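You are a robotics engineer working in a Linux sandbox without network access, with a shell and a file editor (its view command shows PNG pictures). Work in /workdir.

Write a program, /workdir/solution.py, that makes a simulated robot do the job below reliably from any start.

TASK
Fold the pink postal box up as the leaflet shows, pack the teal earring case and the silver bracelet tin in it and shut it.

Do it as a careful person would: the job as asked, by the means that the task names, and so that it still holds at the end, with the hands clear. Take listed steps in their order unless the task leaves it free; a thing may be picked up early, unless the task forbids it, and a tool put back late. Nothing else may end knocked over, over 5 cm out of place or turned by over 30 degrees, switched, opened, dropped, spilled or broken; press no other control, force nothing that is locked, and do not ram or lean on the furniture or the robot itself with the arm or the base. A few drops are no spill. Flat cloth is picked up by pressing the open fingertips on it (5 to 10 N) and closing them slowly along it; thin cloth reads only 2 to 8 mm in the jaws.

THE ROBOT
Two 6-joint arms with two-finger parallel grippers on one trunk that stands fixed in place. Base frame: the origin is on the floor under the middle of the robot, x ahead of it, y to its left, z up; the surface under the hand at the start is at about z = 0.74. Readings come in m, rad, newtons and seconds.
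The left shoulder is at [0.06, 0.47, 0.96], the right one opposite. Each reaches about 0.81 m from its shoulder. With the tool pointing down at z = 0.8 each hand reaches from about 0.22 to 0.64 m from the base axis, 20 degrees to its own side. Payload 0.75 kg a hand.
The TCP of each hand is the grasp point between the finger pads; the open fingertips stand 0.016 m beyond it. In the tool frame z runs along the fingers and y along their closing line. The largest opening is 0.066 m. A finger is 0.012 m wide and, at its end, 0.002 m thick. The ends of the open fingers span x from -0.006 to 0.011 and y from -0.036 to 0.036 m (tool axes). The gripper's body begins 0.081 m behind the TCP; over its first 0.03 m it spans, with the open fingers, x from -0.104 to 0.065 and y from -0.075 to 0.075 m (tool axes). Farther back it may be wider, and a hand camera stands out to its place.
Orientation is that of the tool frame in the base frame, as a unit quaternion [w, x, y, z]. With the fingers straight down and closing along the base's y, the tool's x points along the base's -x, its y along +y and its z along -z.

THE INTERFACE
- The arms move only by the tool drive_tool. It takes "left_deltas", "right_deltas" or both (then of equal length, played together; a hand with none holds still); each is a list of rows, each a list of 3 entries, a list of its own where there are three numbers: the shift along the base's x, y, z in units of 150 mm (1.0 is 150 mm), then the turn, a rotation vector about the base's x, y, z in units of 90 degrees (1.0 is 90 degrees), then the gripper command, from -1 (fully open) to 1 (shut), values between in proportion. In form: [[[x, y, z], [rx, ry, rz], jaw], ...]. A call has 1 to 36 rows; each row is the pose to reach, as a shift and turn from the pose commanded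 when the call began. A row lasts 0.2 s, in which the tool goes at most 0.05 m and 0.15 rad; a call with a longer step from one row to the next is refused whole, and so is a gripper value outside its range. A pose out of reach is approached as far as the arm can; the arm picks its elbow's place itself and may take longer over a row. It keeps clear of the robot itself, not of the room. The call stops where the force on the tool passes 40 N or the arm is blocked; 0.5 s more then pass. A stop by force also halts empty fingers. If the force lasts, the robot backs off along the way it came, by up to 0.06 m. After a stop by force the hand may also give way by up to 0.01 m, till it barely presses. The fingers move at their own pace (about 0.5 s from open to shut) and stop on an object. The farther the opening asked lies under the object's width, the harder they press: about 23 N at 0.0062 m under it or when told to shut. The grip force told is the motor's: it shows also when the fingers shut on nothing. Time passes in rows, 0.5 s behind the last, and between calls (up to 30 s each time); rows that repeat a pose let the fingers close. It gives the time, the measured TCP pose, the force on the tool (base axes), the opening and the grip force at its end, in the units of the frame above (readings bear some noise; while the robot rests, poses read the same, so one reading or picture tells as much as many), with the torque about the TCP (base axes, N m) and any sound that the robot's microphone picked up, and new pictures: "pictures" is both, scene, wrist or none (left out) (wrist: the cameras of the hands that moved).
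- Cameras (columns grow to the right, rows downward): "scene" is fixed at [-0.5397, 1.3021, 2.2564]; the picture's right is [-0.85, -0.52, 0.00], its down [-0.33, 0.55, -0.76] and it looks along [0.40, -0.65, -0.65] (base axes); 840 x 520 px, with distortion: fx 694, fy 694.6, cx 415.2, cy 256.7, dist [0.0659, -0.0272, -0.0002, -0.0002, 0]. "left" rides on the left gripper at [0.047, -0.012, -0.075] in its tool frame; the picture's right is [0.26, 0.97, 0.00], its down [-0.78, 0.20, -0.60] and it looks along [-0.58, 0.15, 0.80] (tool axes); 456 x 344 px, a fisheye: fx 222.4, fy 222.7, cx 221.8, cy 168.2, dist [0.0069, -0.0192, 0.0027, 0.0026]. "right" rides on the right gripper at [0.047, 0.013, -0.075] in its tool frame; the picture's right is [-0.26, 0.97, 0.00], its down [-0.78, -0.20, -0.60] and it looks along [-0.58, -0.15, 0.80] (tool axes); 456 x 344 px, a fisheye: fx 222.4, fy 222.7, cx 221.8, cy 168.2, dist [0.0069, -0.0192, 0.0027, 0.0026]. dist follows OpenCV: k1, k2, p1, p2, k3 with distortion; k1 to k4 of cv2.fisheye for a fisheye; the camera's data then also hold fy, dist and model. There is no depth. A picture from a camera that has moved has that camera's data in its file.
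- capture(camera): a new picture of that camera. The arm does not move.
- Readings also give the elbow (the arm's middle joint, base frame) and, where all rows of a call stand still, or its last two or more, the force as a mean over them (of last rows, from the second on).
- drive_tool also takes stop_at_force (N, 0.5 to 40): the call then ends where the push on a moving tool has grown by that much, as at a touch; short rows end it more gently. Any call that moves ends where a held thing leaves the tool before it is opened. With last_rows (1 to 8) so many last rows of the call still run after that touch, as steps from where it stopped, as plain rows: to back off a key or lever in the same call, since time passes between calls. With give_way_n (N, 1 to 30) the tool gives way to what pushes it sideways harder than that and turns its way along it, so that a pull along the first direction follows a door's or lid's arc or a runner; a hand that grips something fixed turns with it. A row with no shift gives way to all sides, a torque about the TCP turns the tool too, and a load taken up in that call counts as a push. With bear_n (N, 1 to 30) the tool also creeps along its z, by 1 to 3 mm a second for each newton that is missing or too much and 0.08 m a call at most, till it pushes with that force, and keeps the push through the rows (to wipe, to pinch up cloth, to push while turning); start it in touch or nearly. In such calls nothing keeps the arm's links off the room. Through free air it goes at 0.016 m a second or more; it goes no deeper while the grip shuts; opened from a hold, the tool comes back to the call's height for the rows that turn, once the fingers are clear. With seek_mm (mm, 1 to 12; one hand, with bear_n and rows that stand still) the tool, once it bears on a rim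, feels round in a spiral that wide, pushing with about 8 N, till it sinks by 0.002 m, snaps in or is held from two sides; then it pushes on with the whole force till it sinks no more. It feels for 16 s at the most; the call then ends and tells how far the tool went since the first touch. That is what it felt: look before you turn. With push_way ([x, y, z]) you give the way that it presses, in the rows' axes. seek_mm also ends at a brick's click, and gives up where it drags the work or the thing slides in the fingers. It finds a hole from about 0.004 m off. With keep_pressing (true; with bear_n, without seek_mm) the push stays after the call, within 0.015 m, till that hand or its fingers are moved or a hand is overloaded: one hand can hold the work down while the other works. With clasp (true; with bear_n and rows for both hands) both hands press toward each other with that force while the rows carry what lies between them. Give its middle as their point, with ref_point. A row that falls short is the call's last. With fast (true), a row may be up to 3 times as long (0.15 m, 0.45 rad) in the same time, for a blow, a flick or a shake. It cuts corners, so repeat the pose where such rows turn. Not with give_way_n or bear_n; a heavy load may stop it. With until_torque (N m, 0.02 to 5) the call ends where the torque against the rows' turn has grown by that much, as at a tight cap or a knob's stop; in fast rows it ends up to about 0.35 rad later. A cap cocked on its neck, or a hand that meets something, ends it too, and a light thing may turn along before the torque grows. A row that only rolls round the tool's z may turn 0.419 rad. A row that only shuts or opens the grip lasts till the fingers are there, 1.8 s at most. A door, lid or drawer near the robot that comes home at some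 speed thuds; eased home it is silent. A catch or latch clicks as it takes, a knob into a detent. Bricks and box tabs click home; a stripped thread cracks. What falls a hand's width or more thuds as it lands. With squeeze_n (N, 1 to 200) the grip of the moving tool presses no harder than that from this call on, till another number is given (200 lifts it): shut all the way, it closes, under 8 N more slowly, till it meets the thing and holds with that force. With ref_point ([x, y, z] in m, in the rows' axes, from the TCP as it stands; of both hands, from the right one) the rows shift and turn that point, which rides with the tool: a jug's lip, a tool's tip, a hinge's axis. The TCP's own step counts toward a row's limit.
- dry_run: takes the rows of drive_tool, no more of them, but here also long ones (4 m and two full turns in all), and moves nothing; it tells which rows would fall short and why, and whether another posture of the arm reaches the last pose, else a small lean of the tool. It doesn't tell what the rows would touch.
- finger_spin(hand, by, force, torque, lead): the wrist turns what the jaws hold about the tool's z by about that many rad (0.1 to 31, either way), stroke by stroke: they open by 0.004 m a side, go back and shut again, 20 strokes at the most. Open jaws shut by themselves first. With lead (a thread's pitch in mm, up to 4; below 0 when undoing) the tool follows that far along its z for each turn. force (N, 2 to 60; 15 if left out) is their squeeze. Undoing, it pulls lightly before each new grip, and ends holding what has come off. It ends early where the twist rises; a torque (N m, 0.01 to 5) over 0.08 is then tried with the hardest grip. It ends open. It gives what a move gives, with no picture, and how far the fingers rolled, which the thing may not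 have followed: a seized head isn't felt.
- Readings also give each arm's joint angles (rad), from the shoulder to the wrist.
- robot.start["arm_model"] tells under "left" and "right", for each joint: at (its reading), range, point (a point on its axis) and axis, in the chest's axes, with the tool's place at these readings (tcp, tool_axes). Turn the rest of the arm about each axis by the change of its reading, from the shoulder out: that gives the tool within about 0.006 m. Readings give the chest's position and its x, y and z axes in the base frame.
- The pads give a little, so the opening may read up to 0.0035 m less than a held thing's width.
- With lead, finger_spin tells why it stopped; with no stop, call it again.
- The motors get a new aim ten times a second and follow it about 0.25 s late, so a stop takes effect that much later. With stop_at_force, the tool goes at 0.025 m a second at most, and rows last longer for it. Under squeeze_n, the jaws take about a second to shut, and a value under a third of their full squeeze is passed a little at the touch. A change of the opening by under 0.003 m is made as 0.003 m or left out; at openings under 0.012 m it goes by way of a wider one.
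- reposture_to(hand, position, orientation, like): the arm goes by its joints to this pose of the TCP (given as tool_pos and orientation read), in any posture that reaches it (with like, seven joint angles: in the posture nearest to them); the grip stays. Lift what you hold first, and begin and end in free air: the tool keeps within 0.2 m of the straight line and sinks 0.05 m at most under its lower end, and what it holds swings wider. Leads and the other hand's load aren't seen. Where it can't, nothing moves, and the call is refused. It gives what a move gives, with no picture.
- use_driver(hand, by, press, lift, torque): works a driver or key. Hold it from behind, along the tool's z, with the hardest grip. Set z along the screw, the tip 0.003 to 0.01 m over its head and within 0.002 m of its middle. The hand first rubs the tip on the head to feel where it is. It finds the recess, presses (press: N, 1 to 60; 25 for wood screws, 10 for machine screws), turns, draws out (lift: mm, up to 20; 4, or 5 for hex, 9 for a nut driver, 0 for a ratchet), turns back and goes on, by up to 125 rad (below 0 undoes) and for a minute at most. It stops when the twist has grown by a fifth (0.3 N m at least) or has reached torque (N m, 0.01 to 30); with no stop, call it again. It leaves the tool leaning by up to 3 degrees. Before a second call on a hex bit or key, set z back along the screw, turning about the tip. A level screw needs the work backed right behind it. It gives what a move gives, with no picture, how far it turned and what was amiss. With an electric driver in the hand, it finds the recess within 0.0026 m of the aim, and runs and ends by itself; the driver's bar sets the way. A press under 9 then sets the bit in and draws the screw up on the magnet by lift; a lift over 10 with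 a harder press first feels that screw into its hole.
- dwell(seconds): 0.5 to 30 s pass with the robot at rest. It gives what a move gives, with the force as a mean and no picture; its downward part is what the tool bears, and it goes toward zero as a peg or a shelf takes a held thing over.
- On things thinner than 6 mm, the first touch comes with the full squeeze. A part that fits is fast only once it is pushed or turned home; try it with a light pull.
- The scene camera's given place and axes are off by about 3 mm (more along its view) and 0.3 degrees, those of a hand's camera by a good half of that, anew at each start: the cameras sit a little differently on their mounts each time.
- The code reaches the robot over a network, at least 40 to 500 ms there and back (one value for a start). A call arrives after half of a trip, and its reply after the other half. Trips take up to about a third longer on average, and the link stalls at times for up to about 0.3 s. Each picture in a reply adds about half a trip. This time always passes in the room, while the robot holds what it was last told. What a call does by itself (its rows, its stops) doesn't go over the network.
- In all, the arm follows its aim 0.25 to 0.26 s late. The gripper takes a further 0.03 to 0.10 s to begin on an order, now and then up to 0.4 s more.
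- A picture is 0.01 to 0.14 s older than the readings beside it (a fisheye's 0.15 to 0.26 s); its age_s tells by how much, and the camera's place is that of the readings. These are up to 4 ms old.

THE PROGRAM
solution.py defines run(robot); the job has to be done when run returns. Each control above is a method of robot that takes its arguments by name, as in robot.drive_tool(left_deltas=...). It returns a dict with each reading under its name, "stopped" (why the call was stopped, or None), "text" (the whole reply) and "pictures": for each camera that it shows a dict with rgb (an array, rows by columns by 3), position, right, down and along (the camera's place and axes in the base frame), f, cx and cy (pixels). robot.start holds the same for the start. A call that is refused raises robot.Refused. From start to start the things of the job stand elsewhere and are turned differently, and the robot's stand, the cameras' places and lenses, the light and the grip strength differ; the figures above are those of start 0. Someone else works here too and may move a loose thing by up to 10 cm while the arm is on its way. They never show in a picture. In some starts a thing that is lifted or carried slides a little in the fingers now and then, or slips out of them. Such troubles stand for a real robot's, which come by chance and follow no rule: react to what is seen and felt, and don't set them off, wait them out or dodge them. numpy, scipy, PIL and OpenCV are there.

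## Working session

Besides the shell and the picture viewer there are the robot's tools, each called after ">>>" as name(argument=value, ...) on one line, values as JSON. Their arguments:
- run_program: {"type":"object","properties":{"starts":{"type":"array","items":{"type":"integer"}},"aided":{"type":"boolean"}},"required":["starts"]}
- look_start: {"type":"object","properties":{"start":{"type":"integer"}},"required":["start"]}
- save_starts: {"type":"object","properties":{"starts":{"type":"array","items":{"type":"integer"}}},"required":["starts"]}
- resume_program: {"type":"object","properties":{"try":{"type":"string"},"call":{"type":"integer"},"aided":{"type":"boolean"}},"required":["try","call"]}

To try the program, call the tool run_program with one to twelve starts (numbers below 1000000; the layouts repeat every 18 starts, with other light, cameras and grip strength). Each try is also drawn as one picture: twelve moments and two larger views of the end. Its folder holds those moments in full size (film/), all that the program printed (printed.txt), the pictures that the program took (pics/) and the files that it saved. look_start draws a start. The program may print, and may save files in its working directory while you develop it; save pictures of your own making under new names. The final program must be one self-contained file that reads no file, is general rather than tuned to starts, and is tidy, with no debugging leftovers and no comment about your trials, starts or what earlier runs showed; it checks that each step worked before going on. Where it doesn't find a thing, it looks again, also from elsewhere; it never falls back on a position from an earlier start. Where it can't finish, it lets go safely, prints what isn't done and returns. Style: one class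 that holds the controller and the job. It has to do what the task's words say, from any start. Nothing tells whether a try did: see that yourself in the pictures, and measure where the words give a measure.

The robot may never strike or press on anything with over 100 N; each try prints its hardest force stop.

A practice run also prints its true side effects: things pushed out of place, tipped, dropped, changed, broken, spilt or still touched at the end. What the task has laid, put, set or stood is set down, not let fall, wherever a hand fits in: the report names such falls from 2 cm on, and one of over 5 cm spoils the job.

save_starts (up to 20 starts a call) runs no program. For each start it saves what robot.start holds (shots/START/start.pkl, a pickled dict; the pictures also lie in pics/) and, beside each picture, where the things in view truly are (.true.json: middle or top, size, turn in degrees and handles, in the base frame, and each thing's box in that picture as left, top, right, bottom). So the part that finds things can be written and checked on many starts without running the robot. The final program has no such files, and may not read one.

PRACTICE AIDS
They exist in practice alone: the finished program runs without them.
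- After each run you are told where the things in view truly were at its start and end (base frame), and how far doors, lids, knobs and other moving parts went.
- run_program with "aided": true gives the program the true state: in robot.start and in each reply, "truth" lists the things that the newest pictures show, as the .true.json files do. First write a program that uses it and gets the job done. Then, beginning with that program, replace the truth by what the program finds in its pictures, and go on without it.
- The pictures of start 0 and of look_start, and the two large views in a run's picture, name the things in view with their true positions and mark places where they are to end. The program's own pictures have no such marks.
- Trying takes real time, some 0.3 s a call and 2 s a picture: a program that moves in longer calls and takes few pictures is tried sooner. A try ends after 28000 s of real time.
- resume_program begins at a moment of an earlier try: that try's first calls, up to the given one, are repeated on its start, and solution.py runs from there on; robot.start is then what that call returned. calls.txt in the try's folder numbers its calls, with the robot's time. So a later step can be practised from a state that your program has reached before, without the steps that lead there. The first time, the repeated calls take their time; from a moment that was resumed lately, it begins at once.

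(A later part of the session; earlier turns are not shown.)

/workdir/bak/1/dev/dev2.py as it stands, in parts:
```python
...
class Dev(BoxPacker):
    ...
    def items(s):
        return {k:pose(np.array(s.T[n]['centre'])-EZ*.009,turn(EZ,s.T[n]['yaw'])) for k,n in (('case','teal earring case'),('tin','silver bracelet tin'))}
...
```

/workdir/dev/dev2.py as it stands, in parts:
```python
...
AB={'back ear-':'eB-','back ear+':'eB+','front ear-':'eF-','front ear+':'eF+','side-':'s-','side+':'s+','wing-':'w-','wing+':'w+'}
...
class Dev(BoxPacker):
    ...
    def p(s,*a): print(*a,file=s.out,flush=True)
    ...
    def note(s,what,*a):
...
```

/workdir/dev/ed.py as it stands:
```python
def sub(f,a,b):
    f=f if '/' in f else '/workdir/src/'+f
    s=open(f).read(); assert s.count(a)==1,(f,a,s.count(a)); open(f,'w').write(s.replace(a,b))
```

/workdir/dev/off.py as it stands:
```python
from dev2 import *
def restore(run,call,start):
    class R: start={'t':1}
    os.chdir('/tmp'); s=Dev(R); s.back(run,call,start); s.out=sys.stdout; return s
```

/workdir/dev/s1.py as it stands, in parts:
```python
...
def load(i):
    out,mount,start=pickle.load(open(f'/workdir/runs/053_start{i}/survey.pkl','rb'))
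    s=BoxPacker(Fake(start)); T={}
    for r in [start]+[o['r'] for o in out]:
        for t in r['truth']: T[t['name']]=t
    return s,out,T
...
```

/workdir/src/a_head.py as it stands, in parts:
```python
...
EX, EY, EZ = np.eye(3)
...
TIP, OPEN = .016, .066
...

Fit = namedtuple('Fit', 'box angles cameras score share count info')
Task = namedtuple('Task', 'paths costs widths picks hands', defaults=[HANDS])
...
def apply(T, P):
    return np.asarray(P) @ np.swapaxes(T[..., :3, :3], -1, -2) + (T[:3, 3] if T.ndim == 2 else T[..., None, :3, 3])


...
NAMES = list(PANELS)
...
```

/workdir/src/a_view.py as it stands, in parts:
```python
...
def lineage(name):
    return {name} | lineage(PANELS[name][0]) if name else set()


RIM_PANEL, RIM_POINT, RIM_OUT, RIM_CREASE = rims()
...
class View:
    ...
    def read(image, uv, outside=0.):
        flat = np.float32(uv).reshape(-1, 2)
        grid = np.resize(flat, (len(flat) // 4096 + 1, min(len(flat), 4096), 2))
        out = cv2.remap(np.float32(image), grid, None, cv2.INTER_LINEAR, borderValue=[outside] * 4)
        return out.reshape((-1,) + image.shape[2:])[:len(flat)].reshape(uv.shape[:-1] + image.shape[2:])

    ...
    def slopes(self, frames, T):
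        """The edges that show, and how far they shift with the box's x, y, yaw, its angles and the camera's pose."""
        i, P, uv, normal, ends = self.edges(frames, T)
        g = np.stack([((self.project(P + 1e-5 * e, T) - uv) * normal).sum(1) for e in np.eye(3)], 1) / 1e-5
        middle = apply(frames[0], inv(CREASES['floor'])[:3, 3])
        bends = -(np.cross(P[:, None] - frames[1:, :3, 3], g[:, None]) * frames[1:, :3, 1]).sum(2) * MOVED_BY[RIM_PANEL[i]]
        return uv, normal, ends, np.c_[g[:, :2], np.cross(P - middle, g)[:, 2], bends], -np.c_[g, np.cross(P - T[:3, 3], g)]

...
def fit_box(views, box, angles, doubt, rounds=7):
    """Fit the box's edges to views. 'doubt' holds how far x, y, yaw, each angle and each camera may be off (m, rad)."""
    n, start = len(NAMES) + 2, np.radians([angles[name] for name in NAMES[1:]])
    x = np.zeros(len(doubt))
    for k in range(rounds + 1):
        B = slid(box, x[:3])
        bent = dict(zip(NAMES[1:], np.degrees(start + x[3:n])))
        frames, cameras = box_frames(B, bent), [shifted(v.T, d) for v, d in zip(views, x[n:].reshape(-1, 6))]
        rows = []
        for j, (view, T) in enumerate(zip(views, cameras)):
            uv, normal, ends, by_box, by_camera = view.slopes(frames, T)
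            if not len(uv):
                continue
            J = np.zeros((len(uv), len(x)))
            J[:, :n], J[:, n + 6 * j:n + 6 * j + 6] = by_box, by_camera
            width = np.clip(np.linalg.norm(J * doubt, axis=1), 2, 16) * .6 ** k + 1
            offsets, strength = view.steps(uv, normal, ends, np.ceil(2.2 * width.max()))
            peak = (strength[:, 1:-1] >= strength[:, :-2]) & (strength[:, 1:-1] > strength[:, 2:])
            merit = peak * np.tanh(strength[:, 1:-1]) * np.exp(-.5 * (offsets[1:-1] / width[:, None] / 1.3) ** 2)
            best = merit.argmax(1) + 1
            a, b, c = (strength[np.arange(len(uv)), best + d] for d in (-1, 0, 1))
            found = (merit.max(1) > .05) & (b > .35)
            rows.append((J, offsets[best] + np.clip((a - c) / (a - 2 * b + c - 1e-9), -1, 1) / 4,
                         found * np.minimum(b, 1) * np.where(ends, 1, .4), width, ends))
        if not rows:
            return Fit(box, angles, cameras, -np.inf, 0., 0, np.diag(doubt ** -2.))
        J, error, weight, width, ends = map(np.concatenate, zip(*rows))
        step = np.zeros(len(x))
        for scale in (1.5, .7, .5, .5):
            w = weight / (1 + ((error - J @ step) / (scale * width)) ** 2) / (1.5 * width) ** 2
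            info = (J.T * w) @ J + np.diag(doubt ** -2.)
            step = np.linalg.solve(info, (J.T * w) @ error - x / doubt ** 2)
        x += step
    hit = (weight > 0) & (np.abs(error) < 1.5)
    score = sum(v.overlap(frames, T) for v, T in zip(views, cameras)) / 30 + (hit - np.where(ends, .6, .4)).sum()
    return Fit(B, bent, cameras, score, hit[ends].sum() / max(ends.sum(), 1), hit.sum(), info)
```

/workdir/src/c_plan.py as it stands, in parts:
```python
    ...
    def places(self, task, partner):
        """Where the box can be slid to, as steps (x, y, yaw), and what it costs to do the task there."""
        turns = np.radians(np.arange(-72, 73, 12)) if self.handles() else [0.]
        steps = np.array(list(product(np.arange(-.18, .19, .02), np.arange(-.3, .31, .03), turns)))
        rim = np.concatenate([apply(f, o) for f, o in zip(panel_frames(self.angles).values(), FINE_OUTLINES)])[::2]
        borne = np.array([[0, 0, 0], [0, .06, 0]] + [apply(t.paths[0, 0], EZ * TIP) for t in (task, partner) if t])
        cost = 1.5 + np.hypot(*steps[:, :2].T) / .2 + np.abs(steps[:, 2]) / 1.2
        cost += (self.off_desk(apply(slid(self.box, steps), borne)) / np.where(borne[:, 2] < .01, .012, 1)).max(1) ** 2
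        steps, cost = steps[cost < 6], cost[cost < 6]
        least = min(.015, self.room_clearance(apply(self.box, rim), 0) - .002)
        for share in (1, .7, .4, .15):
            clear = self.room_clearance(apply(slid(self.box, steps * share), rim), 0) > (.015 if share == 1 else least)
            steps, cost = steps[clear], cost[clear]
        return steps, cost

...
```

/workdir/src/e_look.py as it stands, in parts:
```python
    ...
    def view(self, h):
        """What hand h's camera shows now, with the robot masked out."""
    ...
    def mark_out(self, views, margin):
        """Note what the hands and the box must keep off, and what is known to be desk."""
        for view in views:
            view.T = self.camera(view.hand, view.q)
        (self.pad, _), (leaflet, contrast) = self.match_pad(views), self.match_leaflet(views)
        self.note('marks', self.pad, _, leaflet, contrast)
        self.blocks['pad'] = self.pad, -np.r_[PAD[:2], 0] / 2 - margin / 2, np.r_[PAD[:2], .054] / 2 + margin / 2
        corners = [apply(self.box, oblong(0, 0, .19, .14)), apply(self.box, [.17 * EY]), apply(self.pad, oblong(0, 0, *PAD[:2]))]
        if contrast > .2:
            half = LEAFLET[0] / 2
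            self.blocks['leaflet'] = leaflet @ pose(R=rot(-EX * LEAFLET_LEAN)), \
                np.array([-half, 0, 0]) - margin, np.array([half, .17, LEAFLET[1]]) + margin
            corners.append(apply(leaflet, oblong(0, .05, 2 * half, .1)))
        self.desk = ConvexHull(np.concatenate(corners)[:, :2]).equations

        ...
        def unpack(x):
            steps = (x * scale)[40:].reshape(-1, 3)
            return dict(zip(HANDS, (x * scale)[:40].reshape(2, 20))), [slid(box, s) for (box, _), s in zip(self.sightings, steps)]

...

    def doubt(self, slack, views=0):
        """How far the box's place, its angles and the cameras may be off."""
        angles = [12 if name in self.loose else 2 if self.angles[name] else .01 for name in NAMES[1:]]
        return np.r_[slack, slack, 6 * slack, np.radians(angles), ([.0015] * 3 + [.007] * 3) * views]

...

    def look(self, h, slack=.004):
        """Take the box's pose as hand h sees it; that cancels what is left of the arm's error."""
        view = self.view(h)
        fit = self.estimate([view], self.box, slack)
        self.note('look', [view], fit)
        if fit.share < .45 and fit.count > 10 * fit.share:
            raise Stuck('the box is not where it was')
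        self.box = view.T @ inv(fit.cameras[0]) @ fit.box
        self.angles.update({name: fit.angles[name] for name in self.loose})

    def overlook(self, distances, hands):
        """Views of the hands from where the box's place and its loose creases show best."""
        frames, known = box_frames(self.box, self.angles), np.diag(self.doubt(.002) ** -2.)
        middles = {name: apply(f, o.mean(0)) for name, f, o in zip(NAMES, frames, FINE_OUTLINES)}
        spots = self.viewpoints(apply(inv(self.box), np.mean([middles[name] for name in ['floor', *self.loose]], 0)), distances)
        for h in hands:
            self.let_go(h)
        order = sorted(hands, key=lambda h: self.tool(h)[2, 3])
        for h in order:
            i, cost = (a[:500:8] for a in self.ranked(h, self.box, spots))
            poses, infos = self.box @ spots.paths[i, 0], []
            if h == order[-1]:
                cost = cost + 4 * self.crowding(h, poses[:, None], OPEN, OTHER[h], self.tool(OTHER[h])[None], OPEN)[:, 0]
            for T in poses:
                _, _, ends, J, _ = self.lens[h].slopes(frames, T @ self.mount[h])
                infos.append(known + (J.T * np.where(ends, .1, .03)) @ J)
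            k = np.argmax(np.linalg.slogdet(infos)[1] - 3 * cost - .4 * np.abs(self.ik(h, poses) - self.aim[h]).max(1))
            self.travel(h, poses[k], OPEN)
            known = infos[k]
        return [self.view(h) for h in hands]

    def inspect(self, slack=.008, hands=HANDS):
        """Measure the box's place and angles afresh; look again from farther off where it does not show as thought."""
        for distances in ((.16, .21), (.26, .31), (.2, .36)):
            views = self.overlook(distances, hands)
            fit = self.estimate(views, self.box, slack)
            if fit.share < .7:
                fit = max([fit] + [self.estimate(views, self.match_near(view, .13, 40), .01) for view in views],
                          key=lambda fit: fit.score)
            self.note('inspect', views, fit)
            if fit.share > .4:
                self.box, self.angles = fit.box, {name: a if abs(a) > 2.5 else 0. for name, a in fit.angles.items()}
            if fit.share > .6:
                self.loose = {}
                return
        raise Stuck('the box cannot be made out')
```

```bash
cd /workdir; cp -r src bak/4; PYTHONPATH=dev python3 - <<'E'
from ed import sub
sub('a_head.py',"'box angles cameras score share count info'","'box angles cameras score share count info misfits'")
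sub('a_view.py',"return uv, normal, ends, np.c_[g[:, :2]","return RIM_PANEL[i], uv, normal, ends, np.c_[g[:, :2]")
sub('a_view.py','"""The edges that show, and how far','"""The edges that show and their panels, and how far')
sub('a_view.py',"uv, normal, ends, by_box, by_camera = view.slopes","panel, uv, normal, ends, by_box, by_camera = view.slopes")
sub('a_view.py',"np.where(ends, 1, .4), width, ends))","np.where(ends, 1, .4), width, ends, panel))")
sub('a_view.py',"-np.inf, 0., 0, np.diag(doubt ** -2.))","-np.inf, 0., 0, np.diag(doubt ** -2.), [])")
sub('a_view.py',"J, error, weight, width, ends = map","J, error, weight, width, ends, panel = map")
sub('a_view.py',"""    return Fit(B, bent, cameras, score, hit[ends].sum() / max(ends.sum(), 1), hit.sum(), info)""",
"""    misfits = [name for k, name in enumerate(NAMES) if (.55 - hit[ends & (panel == k)]).sum() > 3]
    return Fit(B, bent, cameras, score, hit[ends].sum() / max(ends.sum(), 1), hit.sum(), info, misfits)""")
sub('e_look.py',"_, _, ends, J, _ = self.lens[h]","*_, ends, J, _ = self.lens[h]")
s=open('src/e_look.py').read()
a=s.index("    def doubt(self"); b=s.index("    def look(self")
s=s[:a]+'''    def doubt(self, slack, loose, views=0):
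        """How far the box's place, its angles and the cameras may be off."""
        angles = [12 if name in loose else 2 if self.angles[name] else .01 for name in NAMES[1:]]
        return np.r_[slack, slack, 6 * slack, np.radians(angles), ([.0015] * 3 + [.007] * 3) * views]

    @staticmethod
    def try_angles(views, best, name, low, high, doubt):
        for guess in np.linspace(low, high, int((high - low) / 20) + 2):
            if abs(guess - best.angles[name]) > 12:
                best = max(best, fit_box(views, best.box, {**best.angles, name: guess}, doubt), key=lambda fit: fit.score)
        return best

    def estimate(self, views, box, slack, wary=False):
        """The box's pose and angles that fit the views best. Loose creases are tried over their whole range;
        so are, if wary, those that move a panel whose edges do not show where they should."""
        doubt = self.doubt(slack, self.loose, len(views))
        best = fit_box(views, box, self.angles, doubt)
        for name, (low, high) in self.loose.items():
            best = self.try_angles(views, best, name, low, high, doubt)
        for name in NAMES[1:] * (wary and best.share > .5):
            moved = [panel for panel in best.misfits if name in lineage(panel)]
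            if moved:
                fit = self.try_angles(views, best, name, -30 * ('ear' in name), 100, self.doubt(slack, [name, *moved, *self.loose], len(views)))
                self.note('wary', name, round(fit.score - best.score), round(fit.angles[name]))
                best = fit if fit.score > best.score + 12 else best
        rolled = best.angles['top'] + best.angles['inner']       # two creases too close to be told apart
        best.angles.update(top=min(rolled, 90), inner=max(rolled - 90, 0))
        return best

'''+s[b:]
open('src/e_look.py','w').write(s)
sub('e_look.py',"np.diag(self.doubt(.002) ** -2.)","np.diag(self.doubt(.002, self.loose) ** -2.)")
sub('e_look.py',"fit = self.estimate(views, self.box, slack)\n            if fit.share < .7","fit = self.estimate(views, self.box, slack, True)\n            if fit.share < .7")
sub('c_plan.py',"[apply(t.paths[0, 0], EZ * TIP) for t in (task, partner) if t])","[apply(t.paths[0, 0], EZ * TIP) for t in [partner] if t])")
sub('e_look.py',"apply(self.box, [.17 * EY])","apply(self.box, np.outer((-.13, .17), EY))")
E
cat > dev/w1.py <<'E'
from off import *
def ev(arg):
    run,st=arg; out=[]
    s=restore(run,sorted(k for k in pickle.load(open(f'/workdir/runs/{run:03d}_start{st}/states.pkl','rb')) if k!='lens')[0],st)
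    for f in pickle.load(open(f'/workdir/runs/{run:03d}_start{st}/fits.pkl','rb')):
        if f['what']!='inspect': continue
        log=[]; s.note=lambda w,*a: log.append(f'{AB.get(a[0],a[0])}:{a[1]}>{a[2]}')
        s.box,s.angles,s.loose=f['box'],f['angles'],f['loose']; V=[s.unpack(v) for v in f['views']]; t=time.time()
        fit=s.estimate(V,s.box,.008,True)
        tang=dict(f['tang']); r=tang.get('top',0)+tang.get('inner',0); tang.update(top=min(r,90),inner=max(r-90,0))
        bad=' '.join(f'{AB.get(k,k)}={v:.0f}({tang[k]:.0f})' for k,v in fit.angles.items() if abs(v-tang.get(k,v))>5)
        if log or bad: out.append(f"{st} #{f['n']} sh {fit.share:.2f} {time.time()-t:.1f}s {' '.join(log)} | {bad}")
    return '\n'.join(out)
if __name__=='__main__':
    from multiprocessing import Pool
    with Pool(2) as p:
        for t in p.imap(ev,[tuple(map(int,a.split(','))) for a in sys.argv[1:]]): print(t)
E
cd dev; python3 w1.py 62,1 62,4 62,10 66,10 60,3 57,3
```

```text
multiprocessing.pool.RemoteTraceback: 
"""
Traceback (most recent call last):
  File "/workdir/dev/w1.py", line 9, in ev
    fit=s.estimate(V,s.box,.008,True)
  File "/tmp/_all_6946.py", line 1206, in estimate
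    for name in NAMES[1:] * (wary and best.share > .5):
                ~~~~~~~~~~^~~~~~~~~~~~~~~~~~~~~~~~~~~~
TypeError: can't multiply sequence by non-int of type 'numpy.bool'
"""

The above exception was the direct cause of the following exception:

Traceback (most recent call last):
  File "/workdir/dev/w1.py", line 17, in <module>
    for t in p.imap(ev,[tuple(map(int,a.split(','))) for a in sys.argv[1:]]): print(t)
             ~~~~~~^^^^^^^^^^^^^^^^^^^^^^^^^^^^^^^^^^^^^^^^^^^^^^^^^^^^^^^^^
TypeError: can't multiply sequence by non-int of type 'numpy.bool'
```

```bash
cd /workdir; ls; ls src dev; wc -l src/*
```

```text
bak
d.sh
dev
pics
runs
shots
snaps
solution.py
src
start0
dev:
__pycache__
_all.py
a1.py
a2.py
a3.py
a4.py
a5.py
a6.py
a7.py
a8.py
assemble.py
base0.py
core.py
dev2.py
devbase.py
e1.py
e2.py
ed.py
f1.py
f2.py
f3.py
f4.py
fit0.py
i1.py
kin.py
land.pkl
layouts.pkl
off.py
ov.py
p1.py
s1.py
s2.py
s3.py
s4.py
sviews.pkl
t1.py
t2.py
t3.py
t4.py
tl.py
tr.py
trace.py
util.py
viz.py
w1.py
xl.py

src:
a_head.py
a_view.py
a_wmatch.py
b_arm.py
c_plan.py
d_fold.py
e_look.py
e_pack.py
e_shut.py
f_job.py
z_run.py
  213 src/a_head.py
  185 src/a_view.py
   41 src/a_wmatch.py
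  199 src/b_arm.py
  181 src/c_plan.py
  222 src/d_fold.py
  220 src/e_look.py
  139 src/e_pack.py
   84 src/e_shut.py
   85 src/f_job.py
    4 src/z_run.py
 1573 total
```

```bash
cd /workdir; cat src/a_head.py src/a_view.py src/a_wmatch.py
```

```text
"""Fold the pink postal box, pack the earring case and the bracelet tin, and shut it.

Box frame: origin under the middle of the floor, x along the long side, y toward the lid, z up.
"""
import re
from collections import namedtuple
from functools import partial
from itertools import product

import cv2
import numpy as np
from scipy.optimize import least_squares
from scipy.spatial import ConvexHull
from scipy.spatial.transform import Rotation

MM = 1e-3
EX, EY, EZ = np.eye(3)
TABLE = .74
CARD = 2.9 * MM
LEAFLET, LEAFLET_LEAN = (.42, .297), np.radians(27)
PAD = (.1, .18, .008)
ITEM_WIDTH, ITEM_HEIGHT = .056, .018

HANDS = ('left', 'right')
OTHER = {'left': 'right', 'right': 'left'}
SIDE = {'left': -1, 'right': 1}
JOINTS = [0, 1, 3, 4, 5, 6]
UPPER, BEND, FORE, HAND = .3059, .1959, .3001, .1997
TIP, OPEN = .016, .066
STIFF = np.array([100, 265, 227, 35, 45, 20.])       # N m / rad
BAND = np.array([4.5, 13, 9.3, 3, 3, 4.5]) * 1e-3    # rad that friction lets a joint trail
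PARK = np.array([.2, -.37, 1.88, 0, 1.63, .2])
CALIB_DOUBT = np.r_[[.02] * 3, [.04] * 3, .02, .02, [.002] * 3, [.005] * 3, [.0012] * 3, [.003] * 3]
DOWN = np.diag([-1., 1, -1])

# The hand as balls: x, y, z, radius (mm, tool frame) and the finger that each rides on.
BALLS = np.array(
    [(x, s * y, z, r, s) for s in (1, -1) for x, y, z, r in (
        (4.5, 2, 10, 4), (0, 4, -3, 5), (9, 4, -3, 5), (-6, 9, -20, 8), (13, 9, -20, 8),
        (-12, 13, -38, 10), (17, 13, -38, 10), (-16, 15, -57, 12), (19, 15, -57, 12))]
    + [(x, y, -94, 21, 0) for x in (-17, 9) for y in (-56, -28, 0, 28, 56)]
    + [(53, 0, -85, 21, 0), (-85, 0, -120, 33, 0), (-48, 0, -128, 20, 0),
       (-3, 0, -132, 38, 0), (0, 0, -168, 38, 0), (0, 0, -200, 44, 0)], float) * [MM, MM, MM, MM, 1]

# Corners of a finger (tool frame, y from its pad).
FINGER = np.array([(x, y, z) for z, xs, thick in ((16, (-1, 10), 2), (-57, (-22, 24), 25), (-75, (-22, 24), 40))
                   for x in xs for y in (0, thick)]) * MM

# Panels of the blank (mm): parent, a point of the crease, the way out from it, and the outline.
PANELS = {
    'floor': (None, (0, -61.5), (0, 1), [(-86.5, -61.5), (86.5, -61.5), (86.5, 61.5), (-86.5, 61.5)]),
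    'front': ('floor', (0, -61.5), (0, -1), [(86.5, -61.5), (-86.5, -61.5), (-86.5, -119.4), (86.5, -119.4)]),
    'top': ('front', (0, -119.4), (0, -1), [(83.5, -119.4), (-83.5, -119.4), (-83.5, -126.3), (83.5, -126.3)]),
    'inner': ('top', (0, -126.3), (0, -1), [(83.5, -126.3), (-83.5, -126.3), (-82, -182.5), (82, -182.5)]),
    'back': ('floor', (0, 61.5), (0, 1), [(-86.5, 61.5), (86.5, 61.5), (86.5, 119.5), (-86.5, 119.5)]),
    'lid': ('back', (0, 119.5), (0, 1), [(-82.3, 119.5), (82.3, 119.5), (82.3, 232.8), (-82.3, 232.8)]),
    'flap': ('lid', (0, 232.8), (0, 1), [(-78, 232.8), (78, 232.8), (66, 283), (-66, 283)]),
    **{name + mark: (parent + mark * (parent == 'side'), (s * x, y), (s * u, v), [(s * a, b) for a, b in outline][::s])
       for s, mark in ((1, '+'), (-1, '-')) for name, parent, (x, y), (u, v), outline in (
           ('side', 'floor', (86.5, 0), (1, 0), [(86.5, -58.2), (144.5, -58.2), (144.5, 58.2), (86.5, 58.2)]),
           ('front ear', 'side', (116, -58.2), (0, -1), [(143, -58.2), (89, -58.2), (89, -117), (134, -117), (143, -103)]),
           ('back ear', 'side', (116, 58.2), (0, 1), [(89, 58.2), (143, 58.2), (143, 103), (134, 117), (89, 117)]),
           ('wing', 'lid', (82.3, 176.5), (1, 0),
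            [(82.3, 125), (86, 126), (100, 134), (115, 151), (126, 174), (131, 195), (131, 210), (82.3, 229)]))}}
FLOOR_BACK = [(x, y, (y - 25) ** 2 / 400) for x in (-20, 0, 20) for y in (15, 25, 35)]


Fit = namedtuple('Fit', 'box angles cameras score share count info misfits')
Task = namedtuple('Task', 'paths costs widths picks hands', defaults=[HANDS])
Load = namedtuple('Load', 'hand name source grip')
Plan = namedtuple('Plan', 'cost hand path other')


class Stuck(Exception):
    """The job cannot go on."""


def unit(v):
    return np.asarray(v, float) / np.linalg.norm(v, axis=-1, keepdims=True)


def rot(v):
    v = np.asarray(v, float)
    return cv2.Rodrigues(v)[0] if v.ndim == 1 else Rotation.from_rotvec(v).as_matrix()


def turn(axis, degrees):
    return rot(np.multiply.outer(np.radians(degrees), axis))


def pose(p=(0, 0, 0), R=np.eye(3)):
    T = np.zeros(np.broadcast_shapes(np.shape(p)[:-1], np.shape(R)[:-2]) + (4, 4))
    T[..., :3, :3], T[..., :3, 3], T[..., 3, 3] = R, p, 1
    return T


def inv(T):
    return pose(-T[:3, :3].T @ T[:3, 3], T[:3, :3].T)


def apply(T, P):
    return np.asarray(P) @ np.swapaxes(T[..., :3, :3], -1, -2) + (T[:3, 3] if T.ndim == 2 else T[..., None, :3, 3])


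def nudge(x):
    return pose(x[:3], rot(x[3:]))


def gap(A, B):
    return np.r_[A[:3, 3] - B[:3, 3], Rotation.from_matrix(A[:3, :3] @ B[:3, :3].T).as_rotvec()]


def shifted(T, d):
    return pose(T[:3, 3] + d[:3], rot(d[3:]) @ T[:3, :3])


def raised(T, height):
    return pose(T[..., :3, 3] + EZ * height, T[..., :3, :3])


def heading(T):
    return np.arctan2(T[1, 0], T[0, 0])


def slid(T, steps=np.zeros(3)):
    """The pose laid flat on the table and moved by steps of x, y and yaw."""
    return pose(steps * [1, 1, 0] + [*T[:2, 3], TABLE], rot((steps[..., 2:] + heading(T)) * EZ))


def by_tip(P, R, y=0.):
    """Tool pose that has the lower corner of the fingertip at tool y on the point P."""
    x = (4.5 - 5.5 * np.tanh(8 * R[..., 2, 0])) * MM
    return pose(P - R[..., 0] * x[..., None] - R[..., 1] * np.asarray(y)[..., None] - R[..., 2] * TIP, R)


def crease(name):
    """Frame of a panel in the flat blank: x out from its crease, y along it."""
    _, point, out, _ = PANELS[name]
    u = np.r_[out, 0.]
    return pose(np.r_[np.array(point) * MM, CARD / 2], np.column_stack([u, np.cross(EZ, u), EZ]))


NAMES = list(PANELS)
CREASES = {name: crease(name) for name in PANELS}
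OUTLINES = {name: apply(inv(CREASES[name]), np.c_[np.array(p[3]) * MM, np.zeros(len(p[3]))])[:, :2]
            for name, p in PANELS.items()}
LINKS = {name: inv(CREASES[p[0]]) @ CREASES[name] for name, p in PANELS.items() if p[0]}


def panel_frames(angles):
    """Frames of all panels in the box frame, for fold angles in degrees."""
    frames = {'floor': CREASES['floor']}
    for name, link in LINKS.items():
        frames[name] = frames[PANELS[name][0]] @ link @ pose(R=rot(-EY * np.radians(angles.get(name, 0))))
    return frames


def box_distance(P, low, high):
    """Signed distance from points to a block that is square to the axes."""
    d = np.maximum(low - P, P - high)
    return np.sqrt((np.maximum(d, 0) ** 2).sum(-1)) + np.minimum(d.max(-1), 0)


def hand_balls(T, width):
    return apply(T, BALLS[:, :3] + np.multiply.outer(np.asarray(width) / 2, BALLS[:, 4:] * EY))


def card_clearance(P, r, angles):
    """Least distance of balls (box frame) from the table and the panels that stand up."""
    d = P[..., 2] - CARD
    for name, frame in panel_frames(angles).items():
        if frame[2, 2] < .999 or frame[2, 3] > CARD:
            low, high = np.r_[OUTLINES[name].min(0), -CARD / 2], np.r_[OUTLINES[name].max(0), CARD / 2]
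            d = np.minimum(d, box_distance(apply(inv(frame), P), low, high))
    return (d - r).min(-1)


def apart(A, ra, B, rb):
    """Least distances between each of the sets of balls A and each of B."""
    flat, ra, out = np.float32(B).reshape(-1, 3), np.float32(ra)[:, None], []
    for a in np.float32(A):
        d2 = (a * a).sum(1)[:, None] + (flat * flat).sum(1) - 2 * a @ flat.T
        out.append(((np.sqrt(np.maximum(d2, 0)) - ra).min(0).reshape(len(B), -1) - rb).min(1))
    return np.array(out)


class Stroke:
    """The family of hand poses that work across one crease; 'pick' narrows it down to one."""

    def __init__(self, frame, stations, ramps, leans=range(-45, 46, 15)):
        self.frame, self.pick, self.offset, self.ramp, self.width = frame, slice(None), np.zeros(2), 0., OPEN / MM
        self.grid = np.array(list(product(stations, ramps, leans, (1, -1))), float)
        station, ramp, lean, _ = self.grid.T
        self.costs = ((ramp - ramps[0]) / 12) ** 2 + (lean / 45) ** 2 + ((station - np.mean(stations)) / 80) ** 2

    @property
    def y(self):
        return self.grid[self.pick, 3] * self.width * MM / 2

    def at(self, out, up, ramp=None, width=None, push=(0, 0), finger=1, station=0., depth=0.):
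        """Way with the tip of the outer (1) or inner (-1) finger at a place, in mm from the crease."""
        (place, own, lean, flip), width = self.grid[self.pick].T, self.width if width is None else width
        R = turn(EY, own + (self.ramp if ramp is None else ramp)) @ turn(EZ, -90 * flip) @ DOWN @ turn(EY, -lean * flip)
        P = np.stack(np.broadcast_arrays(out + self.offset[0], place + station, up + self.offset[1]), -1) + depth * R[..., 2]
        T = self.frame @ by_tip(P * MM, R, finger * flip * width * MM / 2)
        return T, width * MM, self.frame[:3, :3] @ (push[0], 0, push[1])

    def arc(self, angle, radius, inward=0., along=0., lower=0.):
        """Way on a circle round the crease, with a push toward the crease and along the circle."""
        c, s = np.cos(np.radians(angle)), np.sin(np.radians(angle))
        return self.at(radius * c, radius * s - lower, push=(-inward * c - along * s, -inward * s + along * c))


def camera_pose(pic):
    u, _, v = np.linalg.svd(np.column_stack([pic['right'], pic['down'], pic['along']]))
    return pose(pic['position'], u @ v)


def rims(step=.006):
    """Points along the panels' rims: panel's number, place, outward direction, and the crease's number (0: cut)."""
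    rows = []
    for k, name in enumerate(NAMES):
        joined = [k] + [j for j, child in enumerate(NAMES) if PANELS[child][0] == name]
        for a, b in zip(OUTLINES[name], np.roll(OUTLINES[name], -1, 0)):
            middle = apply(CREASES[name], np.r_[(a + b) / 2, 0])
            on = [j for j in joined if j and abs(apply(inv(CREASES[NAMES[j]]), middle)[0]) < 1e-4]
            n, out = int(np.linalg.norm(b - a) / step), unit(b - a)[::-1] * [1, -1]
            rows += [(k, *(a + (b - a) * (i + .5) / n), 0, *out, 0, max(on, default=0)) for i in range(n)]
    rows = np.array(rows)
    return rows[:, 0].astype(int), rows[:, 1:4], rows[:, 4:7], rows[:, 7].astype(int)


def fences(outline):
    """The half planes of a convex outline, padded to eight."""
    out = unit(np.roll(outline, -1, 0) - outline)[:, ::-1] * [1, -1]
    return np.resize(np.c_[out, -(out * outline).sum(1)], (8, 3))


def lineage(name):
    return {name} | lineage(PANELS[name][0]) if name else set()


RIM_PANEL, RIM_POINT, RIM_OUT, RIM_CREASE = rims()
FENCES = np.array([fences(OUTLINES[name]) for name in NAMES])
MOVED_BY = np.array([[crease in lineage(name) for crease in NAMES[1:]] for name in NAMES])
FINE_OUTLINES = [np.c_[np.linspace(o, np.roll(o, -1, 0), 4, False, axis=1).reshape(-1, 2), np.zeros(4 * len(o))]
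                 for o in OUTLINES.values()]


def box_frames(box, angles):
    return box @ np.array(list(panel_frames(angles).values()))


def first_hit(frames, eye, P, margin=0.):
    """For rays from the eye through points: the first panel met (-1: none), and how far beyond the point."""
    R, origin = frames[:, :3, :3], frames[:, :3, 3]
    e, d = np.einsum('kij,ki->kj', R, eye - origin), unit(P - eye) @ R
    t = (np.sign(e[:, 2:]) * CARD / 2 - e[:, 2:]) / (d[..., 2] + 1e-12)
    at = e[:, None, :2] + t[..., None] * d[..., :2]
    inside = (at @ np.swapaxes(FENCES[..., :2], 1, 2) + FENCES[:, None, :, 2]).max(-1) < margin
    t = np.where(inside & (t > 0), t, np.inf)
    return np.where(np.isfinite(t.min(0)), t.argmin(0), -1), t.min(0) - np.linalg.norm(P - eye, axis=1)


class View:
    """A wrist picture, the pose of its camera, the arm's posture, and what the colours tell."""

    def __init__(self, pic, T, hand, q):
        self.pic, self.T, self.hand, self.q = pic, T, hand, q
        rgb = cv2.GaussianBlur(pic['rgb'].astype(np.float32), (0, 0), .7)
        level = rgb.mean(-1)
        self.red, self.blue = ((rgb[..., k] - rgb[..., 1]) / (level + 20) for k in (0, 2))
        self.pink, self.light = self.blue + .6 * self.red, np.log(level + 10)
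        self.wood = np.clip((-.12 - self.blue + .15 * self.red) / .06, 0, 1)
        self.card = np.clip((self.pink - .025) / .05, -1, 1) * (rgb.min(-1) < 235)
        self.teal = np.clip(-self.red / .15 - 1, 0, 1)
        self.pale = np.log((rgb.min(-1) + 10) / (np.percentile(rgb.min(-1), 65) + 10))
        self.dark = (level < .4 * np.percentile(level, 80)) & (self.red < .25)
        self.hidden = np.zeros(level.shape, np.uint8)
        self.cover = cv2.dilate(cv2.morphologyEx(np.uint8(self.dark), cv2.MORPH_OPEN, np.ones((5, 5))), np.ones((5, 5)))

    def project(self, P, T=None):
        T = self.T if T is None else T
        Q, k = (np.asarray(P) - T[:3, 3]) @ T[:3, :3], self.pic['dist']
        r = np.hypot(Q[..., 0], Q[..., 1]) + 1e-12
        a = np.arctan2(r, Q[..., 2])
        b = np.minimum(a * a, 2)
        s = a * (1 + b * (k[0] + b * (k[1] + b * (k[2] + b * k[3])))) / r
        return Q[..., :2] * s[..., None] * (self.pic['f'], self.pic['fy']) + (self.pic['cx'], self.pic['cy'])

    @staticmethod
    def read(image, uv, outside=0.):
        flat = np.float32(uv).reshape(-1, 2)
        grid = np.resize(flat, (len(flat) // 4096 + 1, min(len(flat), 4096), 2))
        out = cv2.remap(np.float32(image), grid, None, cv2.INTER_LINEAR, borderValue=[outside] * 4)
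        return out.reshape((-1,) + image.shape[2:])[:len(flat)].reshape(uv.shape[:-1] + image.shape[2:])

    def fill(self, image, P, T=None, value=1):
        cv2.fillPoly(image, [np.int32(self.project(P, T) * 8)], value, shift=3)

    def hide_robot(self, fingers, P, r):
        """Leave out the own fingers, the other arm's balls and the black corners."""
        for finger in fingers:
            cv2.fillConvexPoly(self.hidden, cv2.convexHull(np.int32(self.project(finger))), 1)
        for uv, size in zip(self.project(P), self.pic['f'] * (r + .004) / np.linalg.norm(P - self.T[:3, 3], axis=1)):
            cv2.circle(self.hidden, (int(uv[0]), int(uv[1])), int(1.1 * size), 1, -1)
        v, u = np.indices(self.hidden.shape)
        self.hidden = cv2.dilate(self.hidden | (np.hypot(u - self.pic['cx'], v - self.pic['cy']) > 222), np.ones((7, 7)))
        self.cover |= self.hidden

    def overlap(self, frames, T):
        """Pink minus other pixels within the box's outline."""
        mask = np.zeros_like(self.hidden)
        for frame, outline in zip(frames, FINE_OUTLINES):
            self.fill(mask, apply(frame, outline), T)
        return self.card[mask > self.cover].sum()

    def edges(self, frames, T):
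        """The box's edges that show from T: rim numbers, points, pixels, normals in the picture, and which end the pink."""
        eye, R = T[:3, 3], frames[RIM_PANEL, :3, :3]
        P = (R @ RIM_POINT[..., None])[..., 0] + frames[RIM_PANEL, :3, 3]
        out, ray = (R @ RIM_OUT[..., None])[..., 0], unit(P - eye)
        face = -np.sign((ray * R[..., 2]).sum(1))[:, None] * R[..., 2]
        P = P + face * CARD / 2
        across = unit(np.cross(np.cross(out, face), ray))
        across *= np.sign((across * out).sum(1))[:, None]
        pixel = np.linalg.norm(P - eye, axis=1) / self.pic['f']
        own, _ = first_hit(frames, eye, P - out * .002)
        beyond, depth = first_hit(frames, eye, P + across * (2 * pixel + CARD)[:, None], .001)
        parallel = np.abs((frames[beyond, :3, 2] * face).sum(1)) > .9
        level = parallel & (np.abs(((P - frames[beyond, :3, 3]) * face).sum(1)) < .004) & (beyond >= 0)
        band = (RIM_CREASE == 0) & (-(ray * out).sum(1) * CARD > 1.5 * pixel)
        uv = self.project(P, T)
        i = np.flatnonzero((own == RIM_PANEL) & (-(ray * face).sum(1) > .1) & ~level & ((beyond < 0) | band | ~parallel)
                           & ((depth > -.01) | (RIM_CREASE > 0)) & (self.read(self.cover, uv, 1) == 0))
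        along = unit(self.project(P[i] + np.cross(out[i], face[i]) * 1e-4, T) - uv[i])[:, ::-1] * [1, -1]
        normal = along * np.sign(((self.project(P[i] + across[i] * 1e-4, T) - uv[i]) * along).sum(1))[:, None]
        return i, P[i], uv[i], normal, ((beyond < 0) | band)[i]

    def slopes(self, frames, T):
        """The edges that show and their panels, and how far they shift with the box's x, y, yaw, its angles and the camera's pose."""
        i, P, uv, normal, ends = self.edges(frames, T)
        g = np.stack([((self.project(P + 1e-5 * e, T) - uv) * normal).sum(1) for e in np.eye(3)], 1) / 1e-5
        middle = apply(frames[0], inv(CREASES['floor'])[:3, 3])
        bends = -(np.cross(P[:, None] - frames[1:, :3, 3], g[:, None]) * frames[1:, :3, 1]).sum(2) * MOVED_BY[RIM_PANEL[i]]
        return RIM_PANEL[i], uv, normal, ends, np.c_[g[:, :2], np.cross(P - middle, g)[:, 2], bends], -np.c_[g, np.cross(P - T[:3, 3], g)]

    def steps(self, uv, normal, ends, reach):
        """How well the picture shows each edge at offsets along its normal."""
        offsets = np.arange(-reach - 1.5, reach + 1.6, .5)
        at = uv[:, None, None] + normal[:, None, None] * offsets[:, None, None] \
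            + (normal[:, ::-1] * [1, -1])[:, None, None] * np.arange(-3, 4, 1.5)[:, None]
        seen = self.read(np.dstack([self.pink, self.light, 1. - self.cover]), at).mean(2)
        inner, outer = (seen[:, :-6] + seen[:, 1:-5]) / 2, (seen[:, 6:] + seen[:, 5:-1]) / 2
        drop = (inner[..., 0] - outer[..., 0]) / .12 * np.clip((inner[..., 0] + .02) / .05, 0, 1)
        shade = np.abs(inner[..., 1] - outer[..., 1]) / .25 * (np.minimum(inner[..., 0], outer[..., 0]) > .02)
        return offsets[3:-3], np.where(ends[:, None], drop, shade) * (np.minimum(inner[..., 2], outer[..., 2]) > .99)


def fit_box(views, box, angles, doubt, rounds=7):
    """Fit the box's edges to views. 'doubt' holds how far x, y, yaw, each angle and each camera may be off (m, rad)."""
    n, start = len(NAMES) + 2, np.radians([angles[name] for name in NAMES[1:]])
    x = np.zeros(len(doubt))
    for k in range(rounds + 1):
        B = slid(box, x[:3])
        bent = dict(zip(NAMES[1:], np.degrees(start + x[3:n])))
        frames, cameras = box_frames(B, bent), [shifted(v.T, d) for v, d in zip(views, x[n:].reshape(-1, 6))]
        rows = []
        for j, (view, T) in enumerate(zip(views, cameras)):
            panel, uv, normal, ends, by_box, by_camera = view.slopes(frames, T)
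            if not len(uv):
                continue
            J = np.zeros((len(uv), len(x)))
            J[:, :n], J[:, n + 6 * j:n + 6 * j + 6] = by_box, by_camera
            width = np.clip(np.linalg.norm(J * doubt, axis=1), 2, 16) * .6 ** k + 1
            offsets, strength = view.steps(uv, normal, ends, np.ceil(2.2 * width.max()))
            peak = (strength[:, 1:-1] >= strength[:, :-2]) & (strength[:, 1:-1] > strength[:, 2:])
            merit = peak * np.tanh(strength[:, 1:-1]) * np.exp(-.5 * (offsets[1:-1] / width[:, None] / 1.3) ** 2)
            best = merit.argmax(1) + 1
            a, b, c = (strength[np.arange(len(uv)), best + d] for d in (-1, 0, 1))
            found = (merit.max(1) > .05) & (b > .35)
            rows.append((J, offsets[best] + np.clip((a - c) / (a - 2 * b + c - 1e-9), -1, 1) / 4,
                         found * np.minimum(b, 1) * np.where(ends, 1, .4), width, ends, panel))
        if not rows:
            return Fit(box, angles, cameras, -np.inf, 0., 0, np.diag(doubt ** -2.), [])
        J, error, weight, width, ends, panel = map(np.concatenate, zip(*rows))
        step = np.zeros(len(x))
        for scale in (1.5, .7, .5, .5):
            w = weight / (1 + ((error - J @ step) / (scale * width)) ** 2) / (1.5 * width) ** 2
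            info = (J.T * w) @ J + np.diag(doubt ** -2.)
            step = np.linalg.solve(info, (J.T * w) @ error - x / doubt ** 2)
        x += step
    hit = (weight > 0) & (np.abs(error) < 1.5)
    score = sum(v.overlap(frames, T) for v, T in zip(views, cameras)) / 30 + (hit - np.where(ends, .6, .4)).sum()
    misfits = [name for k, name in enumerate(NAMES) if (.55 - hit[ends & (panel == k)]).sum() > 3]
    return Fit(B, bent, cameras, score, hit[ends].sum() / max(ends.sum(), 1), hit.sum(), info, misfits)


def oblong(x, y, a, b, z=0.):
    return np.array([(x + u * a / 2, y + v * b / 2, z) for u, v in ((-1, -1), (1, -1), (1, 1), (-1, 1))])


# The things to be packed, from above: the yaws to try, and qualities of the pixels with the pieces that have them.
CIRCLE = turn(EZ, np.arange(0, 360, 15))[..., 0]
ITEMS = {
    'earring case': (np.arange(0, 90, 2), [
        (lambda view: view.teal, [oblong(x, y, .023, .023) for x, y in product((-.0155, .0155), repeat=2)])]),
    'bracelet tin': ([0], [
        (lambda view: 1.5 * view.pale, [CIRCLE * ITEM_WIDTH / 2]),
        (lambda view: 4 * view.red, [oblong(x, y, .004, .004) for x, y, _ in CIRCLE * .019])])}


def match(views, layers, middle, span, yaws, cell, rim, eye=100 * EZ):
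    """Find a shape from above. A layer is a quality of the pixels, a height, and the convex pieces that have that
    quality; they are seen from 'eye', which is given from the shape. Returns the pose and the contrast to the rim."""
    size = int((max(np.hypot(*piece[:, :2].T).max() + piece[:, 2].max() for *_, pieces in layers for piece in pieces) + rim) / cell) + 1
    axes = [m + np.arange(-(s // cell) - size, s // cell + size + 1) * cell for m, s in zip(middle, np.resize(span, 2))]
    grid, maps = np.stack(np.meshgrid(*axes, [0.], indexing='ij'), -1)[:, :, 0], []
    for quality, height, _ in layers:
        seen = sum(view.read(np.dstack([quality(view), np.ones_like(view.red)]) * (1 - view.hidden[..., None]),
                             view.project(grid + EZ * height)) for view in views)
        maps.append(seen[..., 0] / (seen[..., 1] + .2))
    disc, best = cv2.getStructuringElement(cv2.MORPH_ELLIPSE, (2 * int(rim / cell) + 1,) * 2), (-np.inf,)
    for yaw in yaws:
        score = 0
        for image, (*_, pieces) in zip(maps, layers):
            inside = np.zeros((2 * size + 1,) * 2, np.uint8)
            for piece in pieces:
                P = piece @ rot(EZ * yaw).T
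                P = eye[:2] + (P[:, :2] - eye[:2]) * eye[2] / (eye[2] - P[:, 2:])
                cv2.fillConvexPoly(inside, cv2.convexHull(np.int32((P[:, ::-1] / cell + size) * 16)), 1, shift=4)
            ring = cv2.dilate(inside, disc) - inside
            score = score + cv2.matchTemplate(image, np.float32(inside / inside.sum() - ring / ring.sum()), cv2.TM_CCORR)
        i, j = np.unravel_index(score.argmax(), score.shape)
        if score[i, j] > best[0]:
            best = score[i, j], pose(grid[i + size, j + size] + EZ * TABLE, rot(EZ * yaw))
    return best[1], best[0] / len(layers)
```

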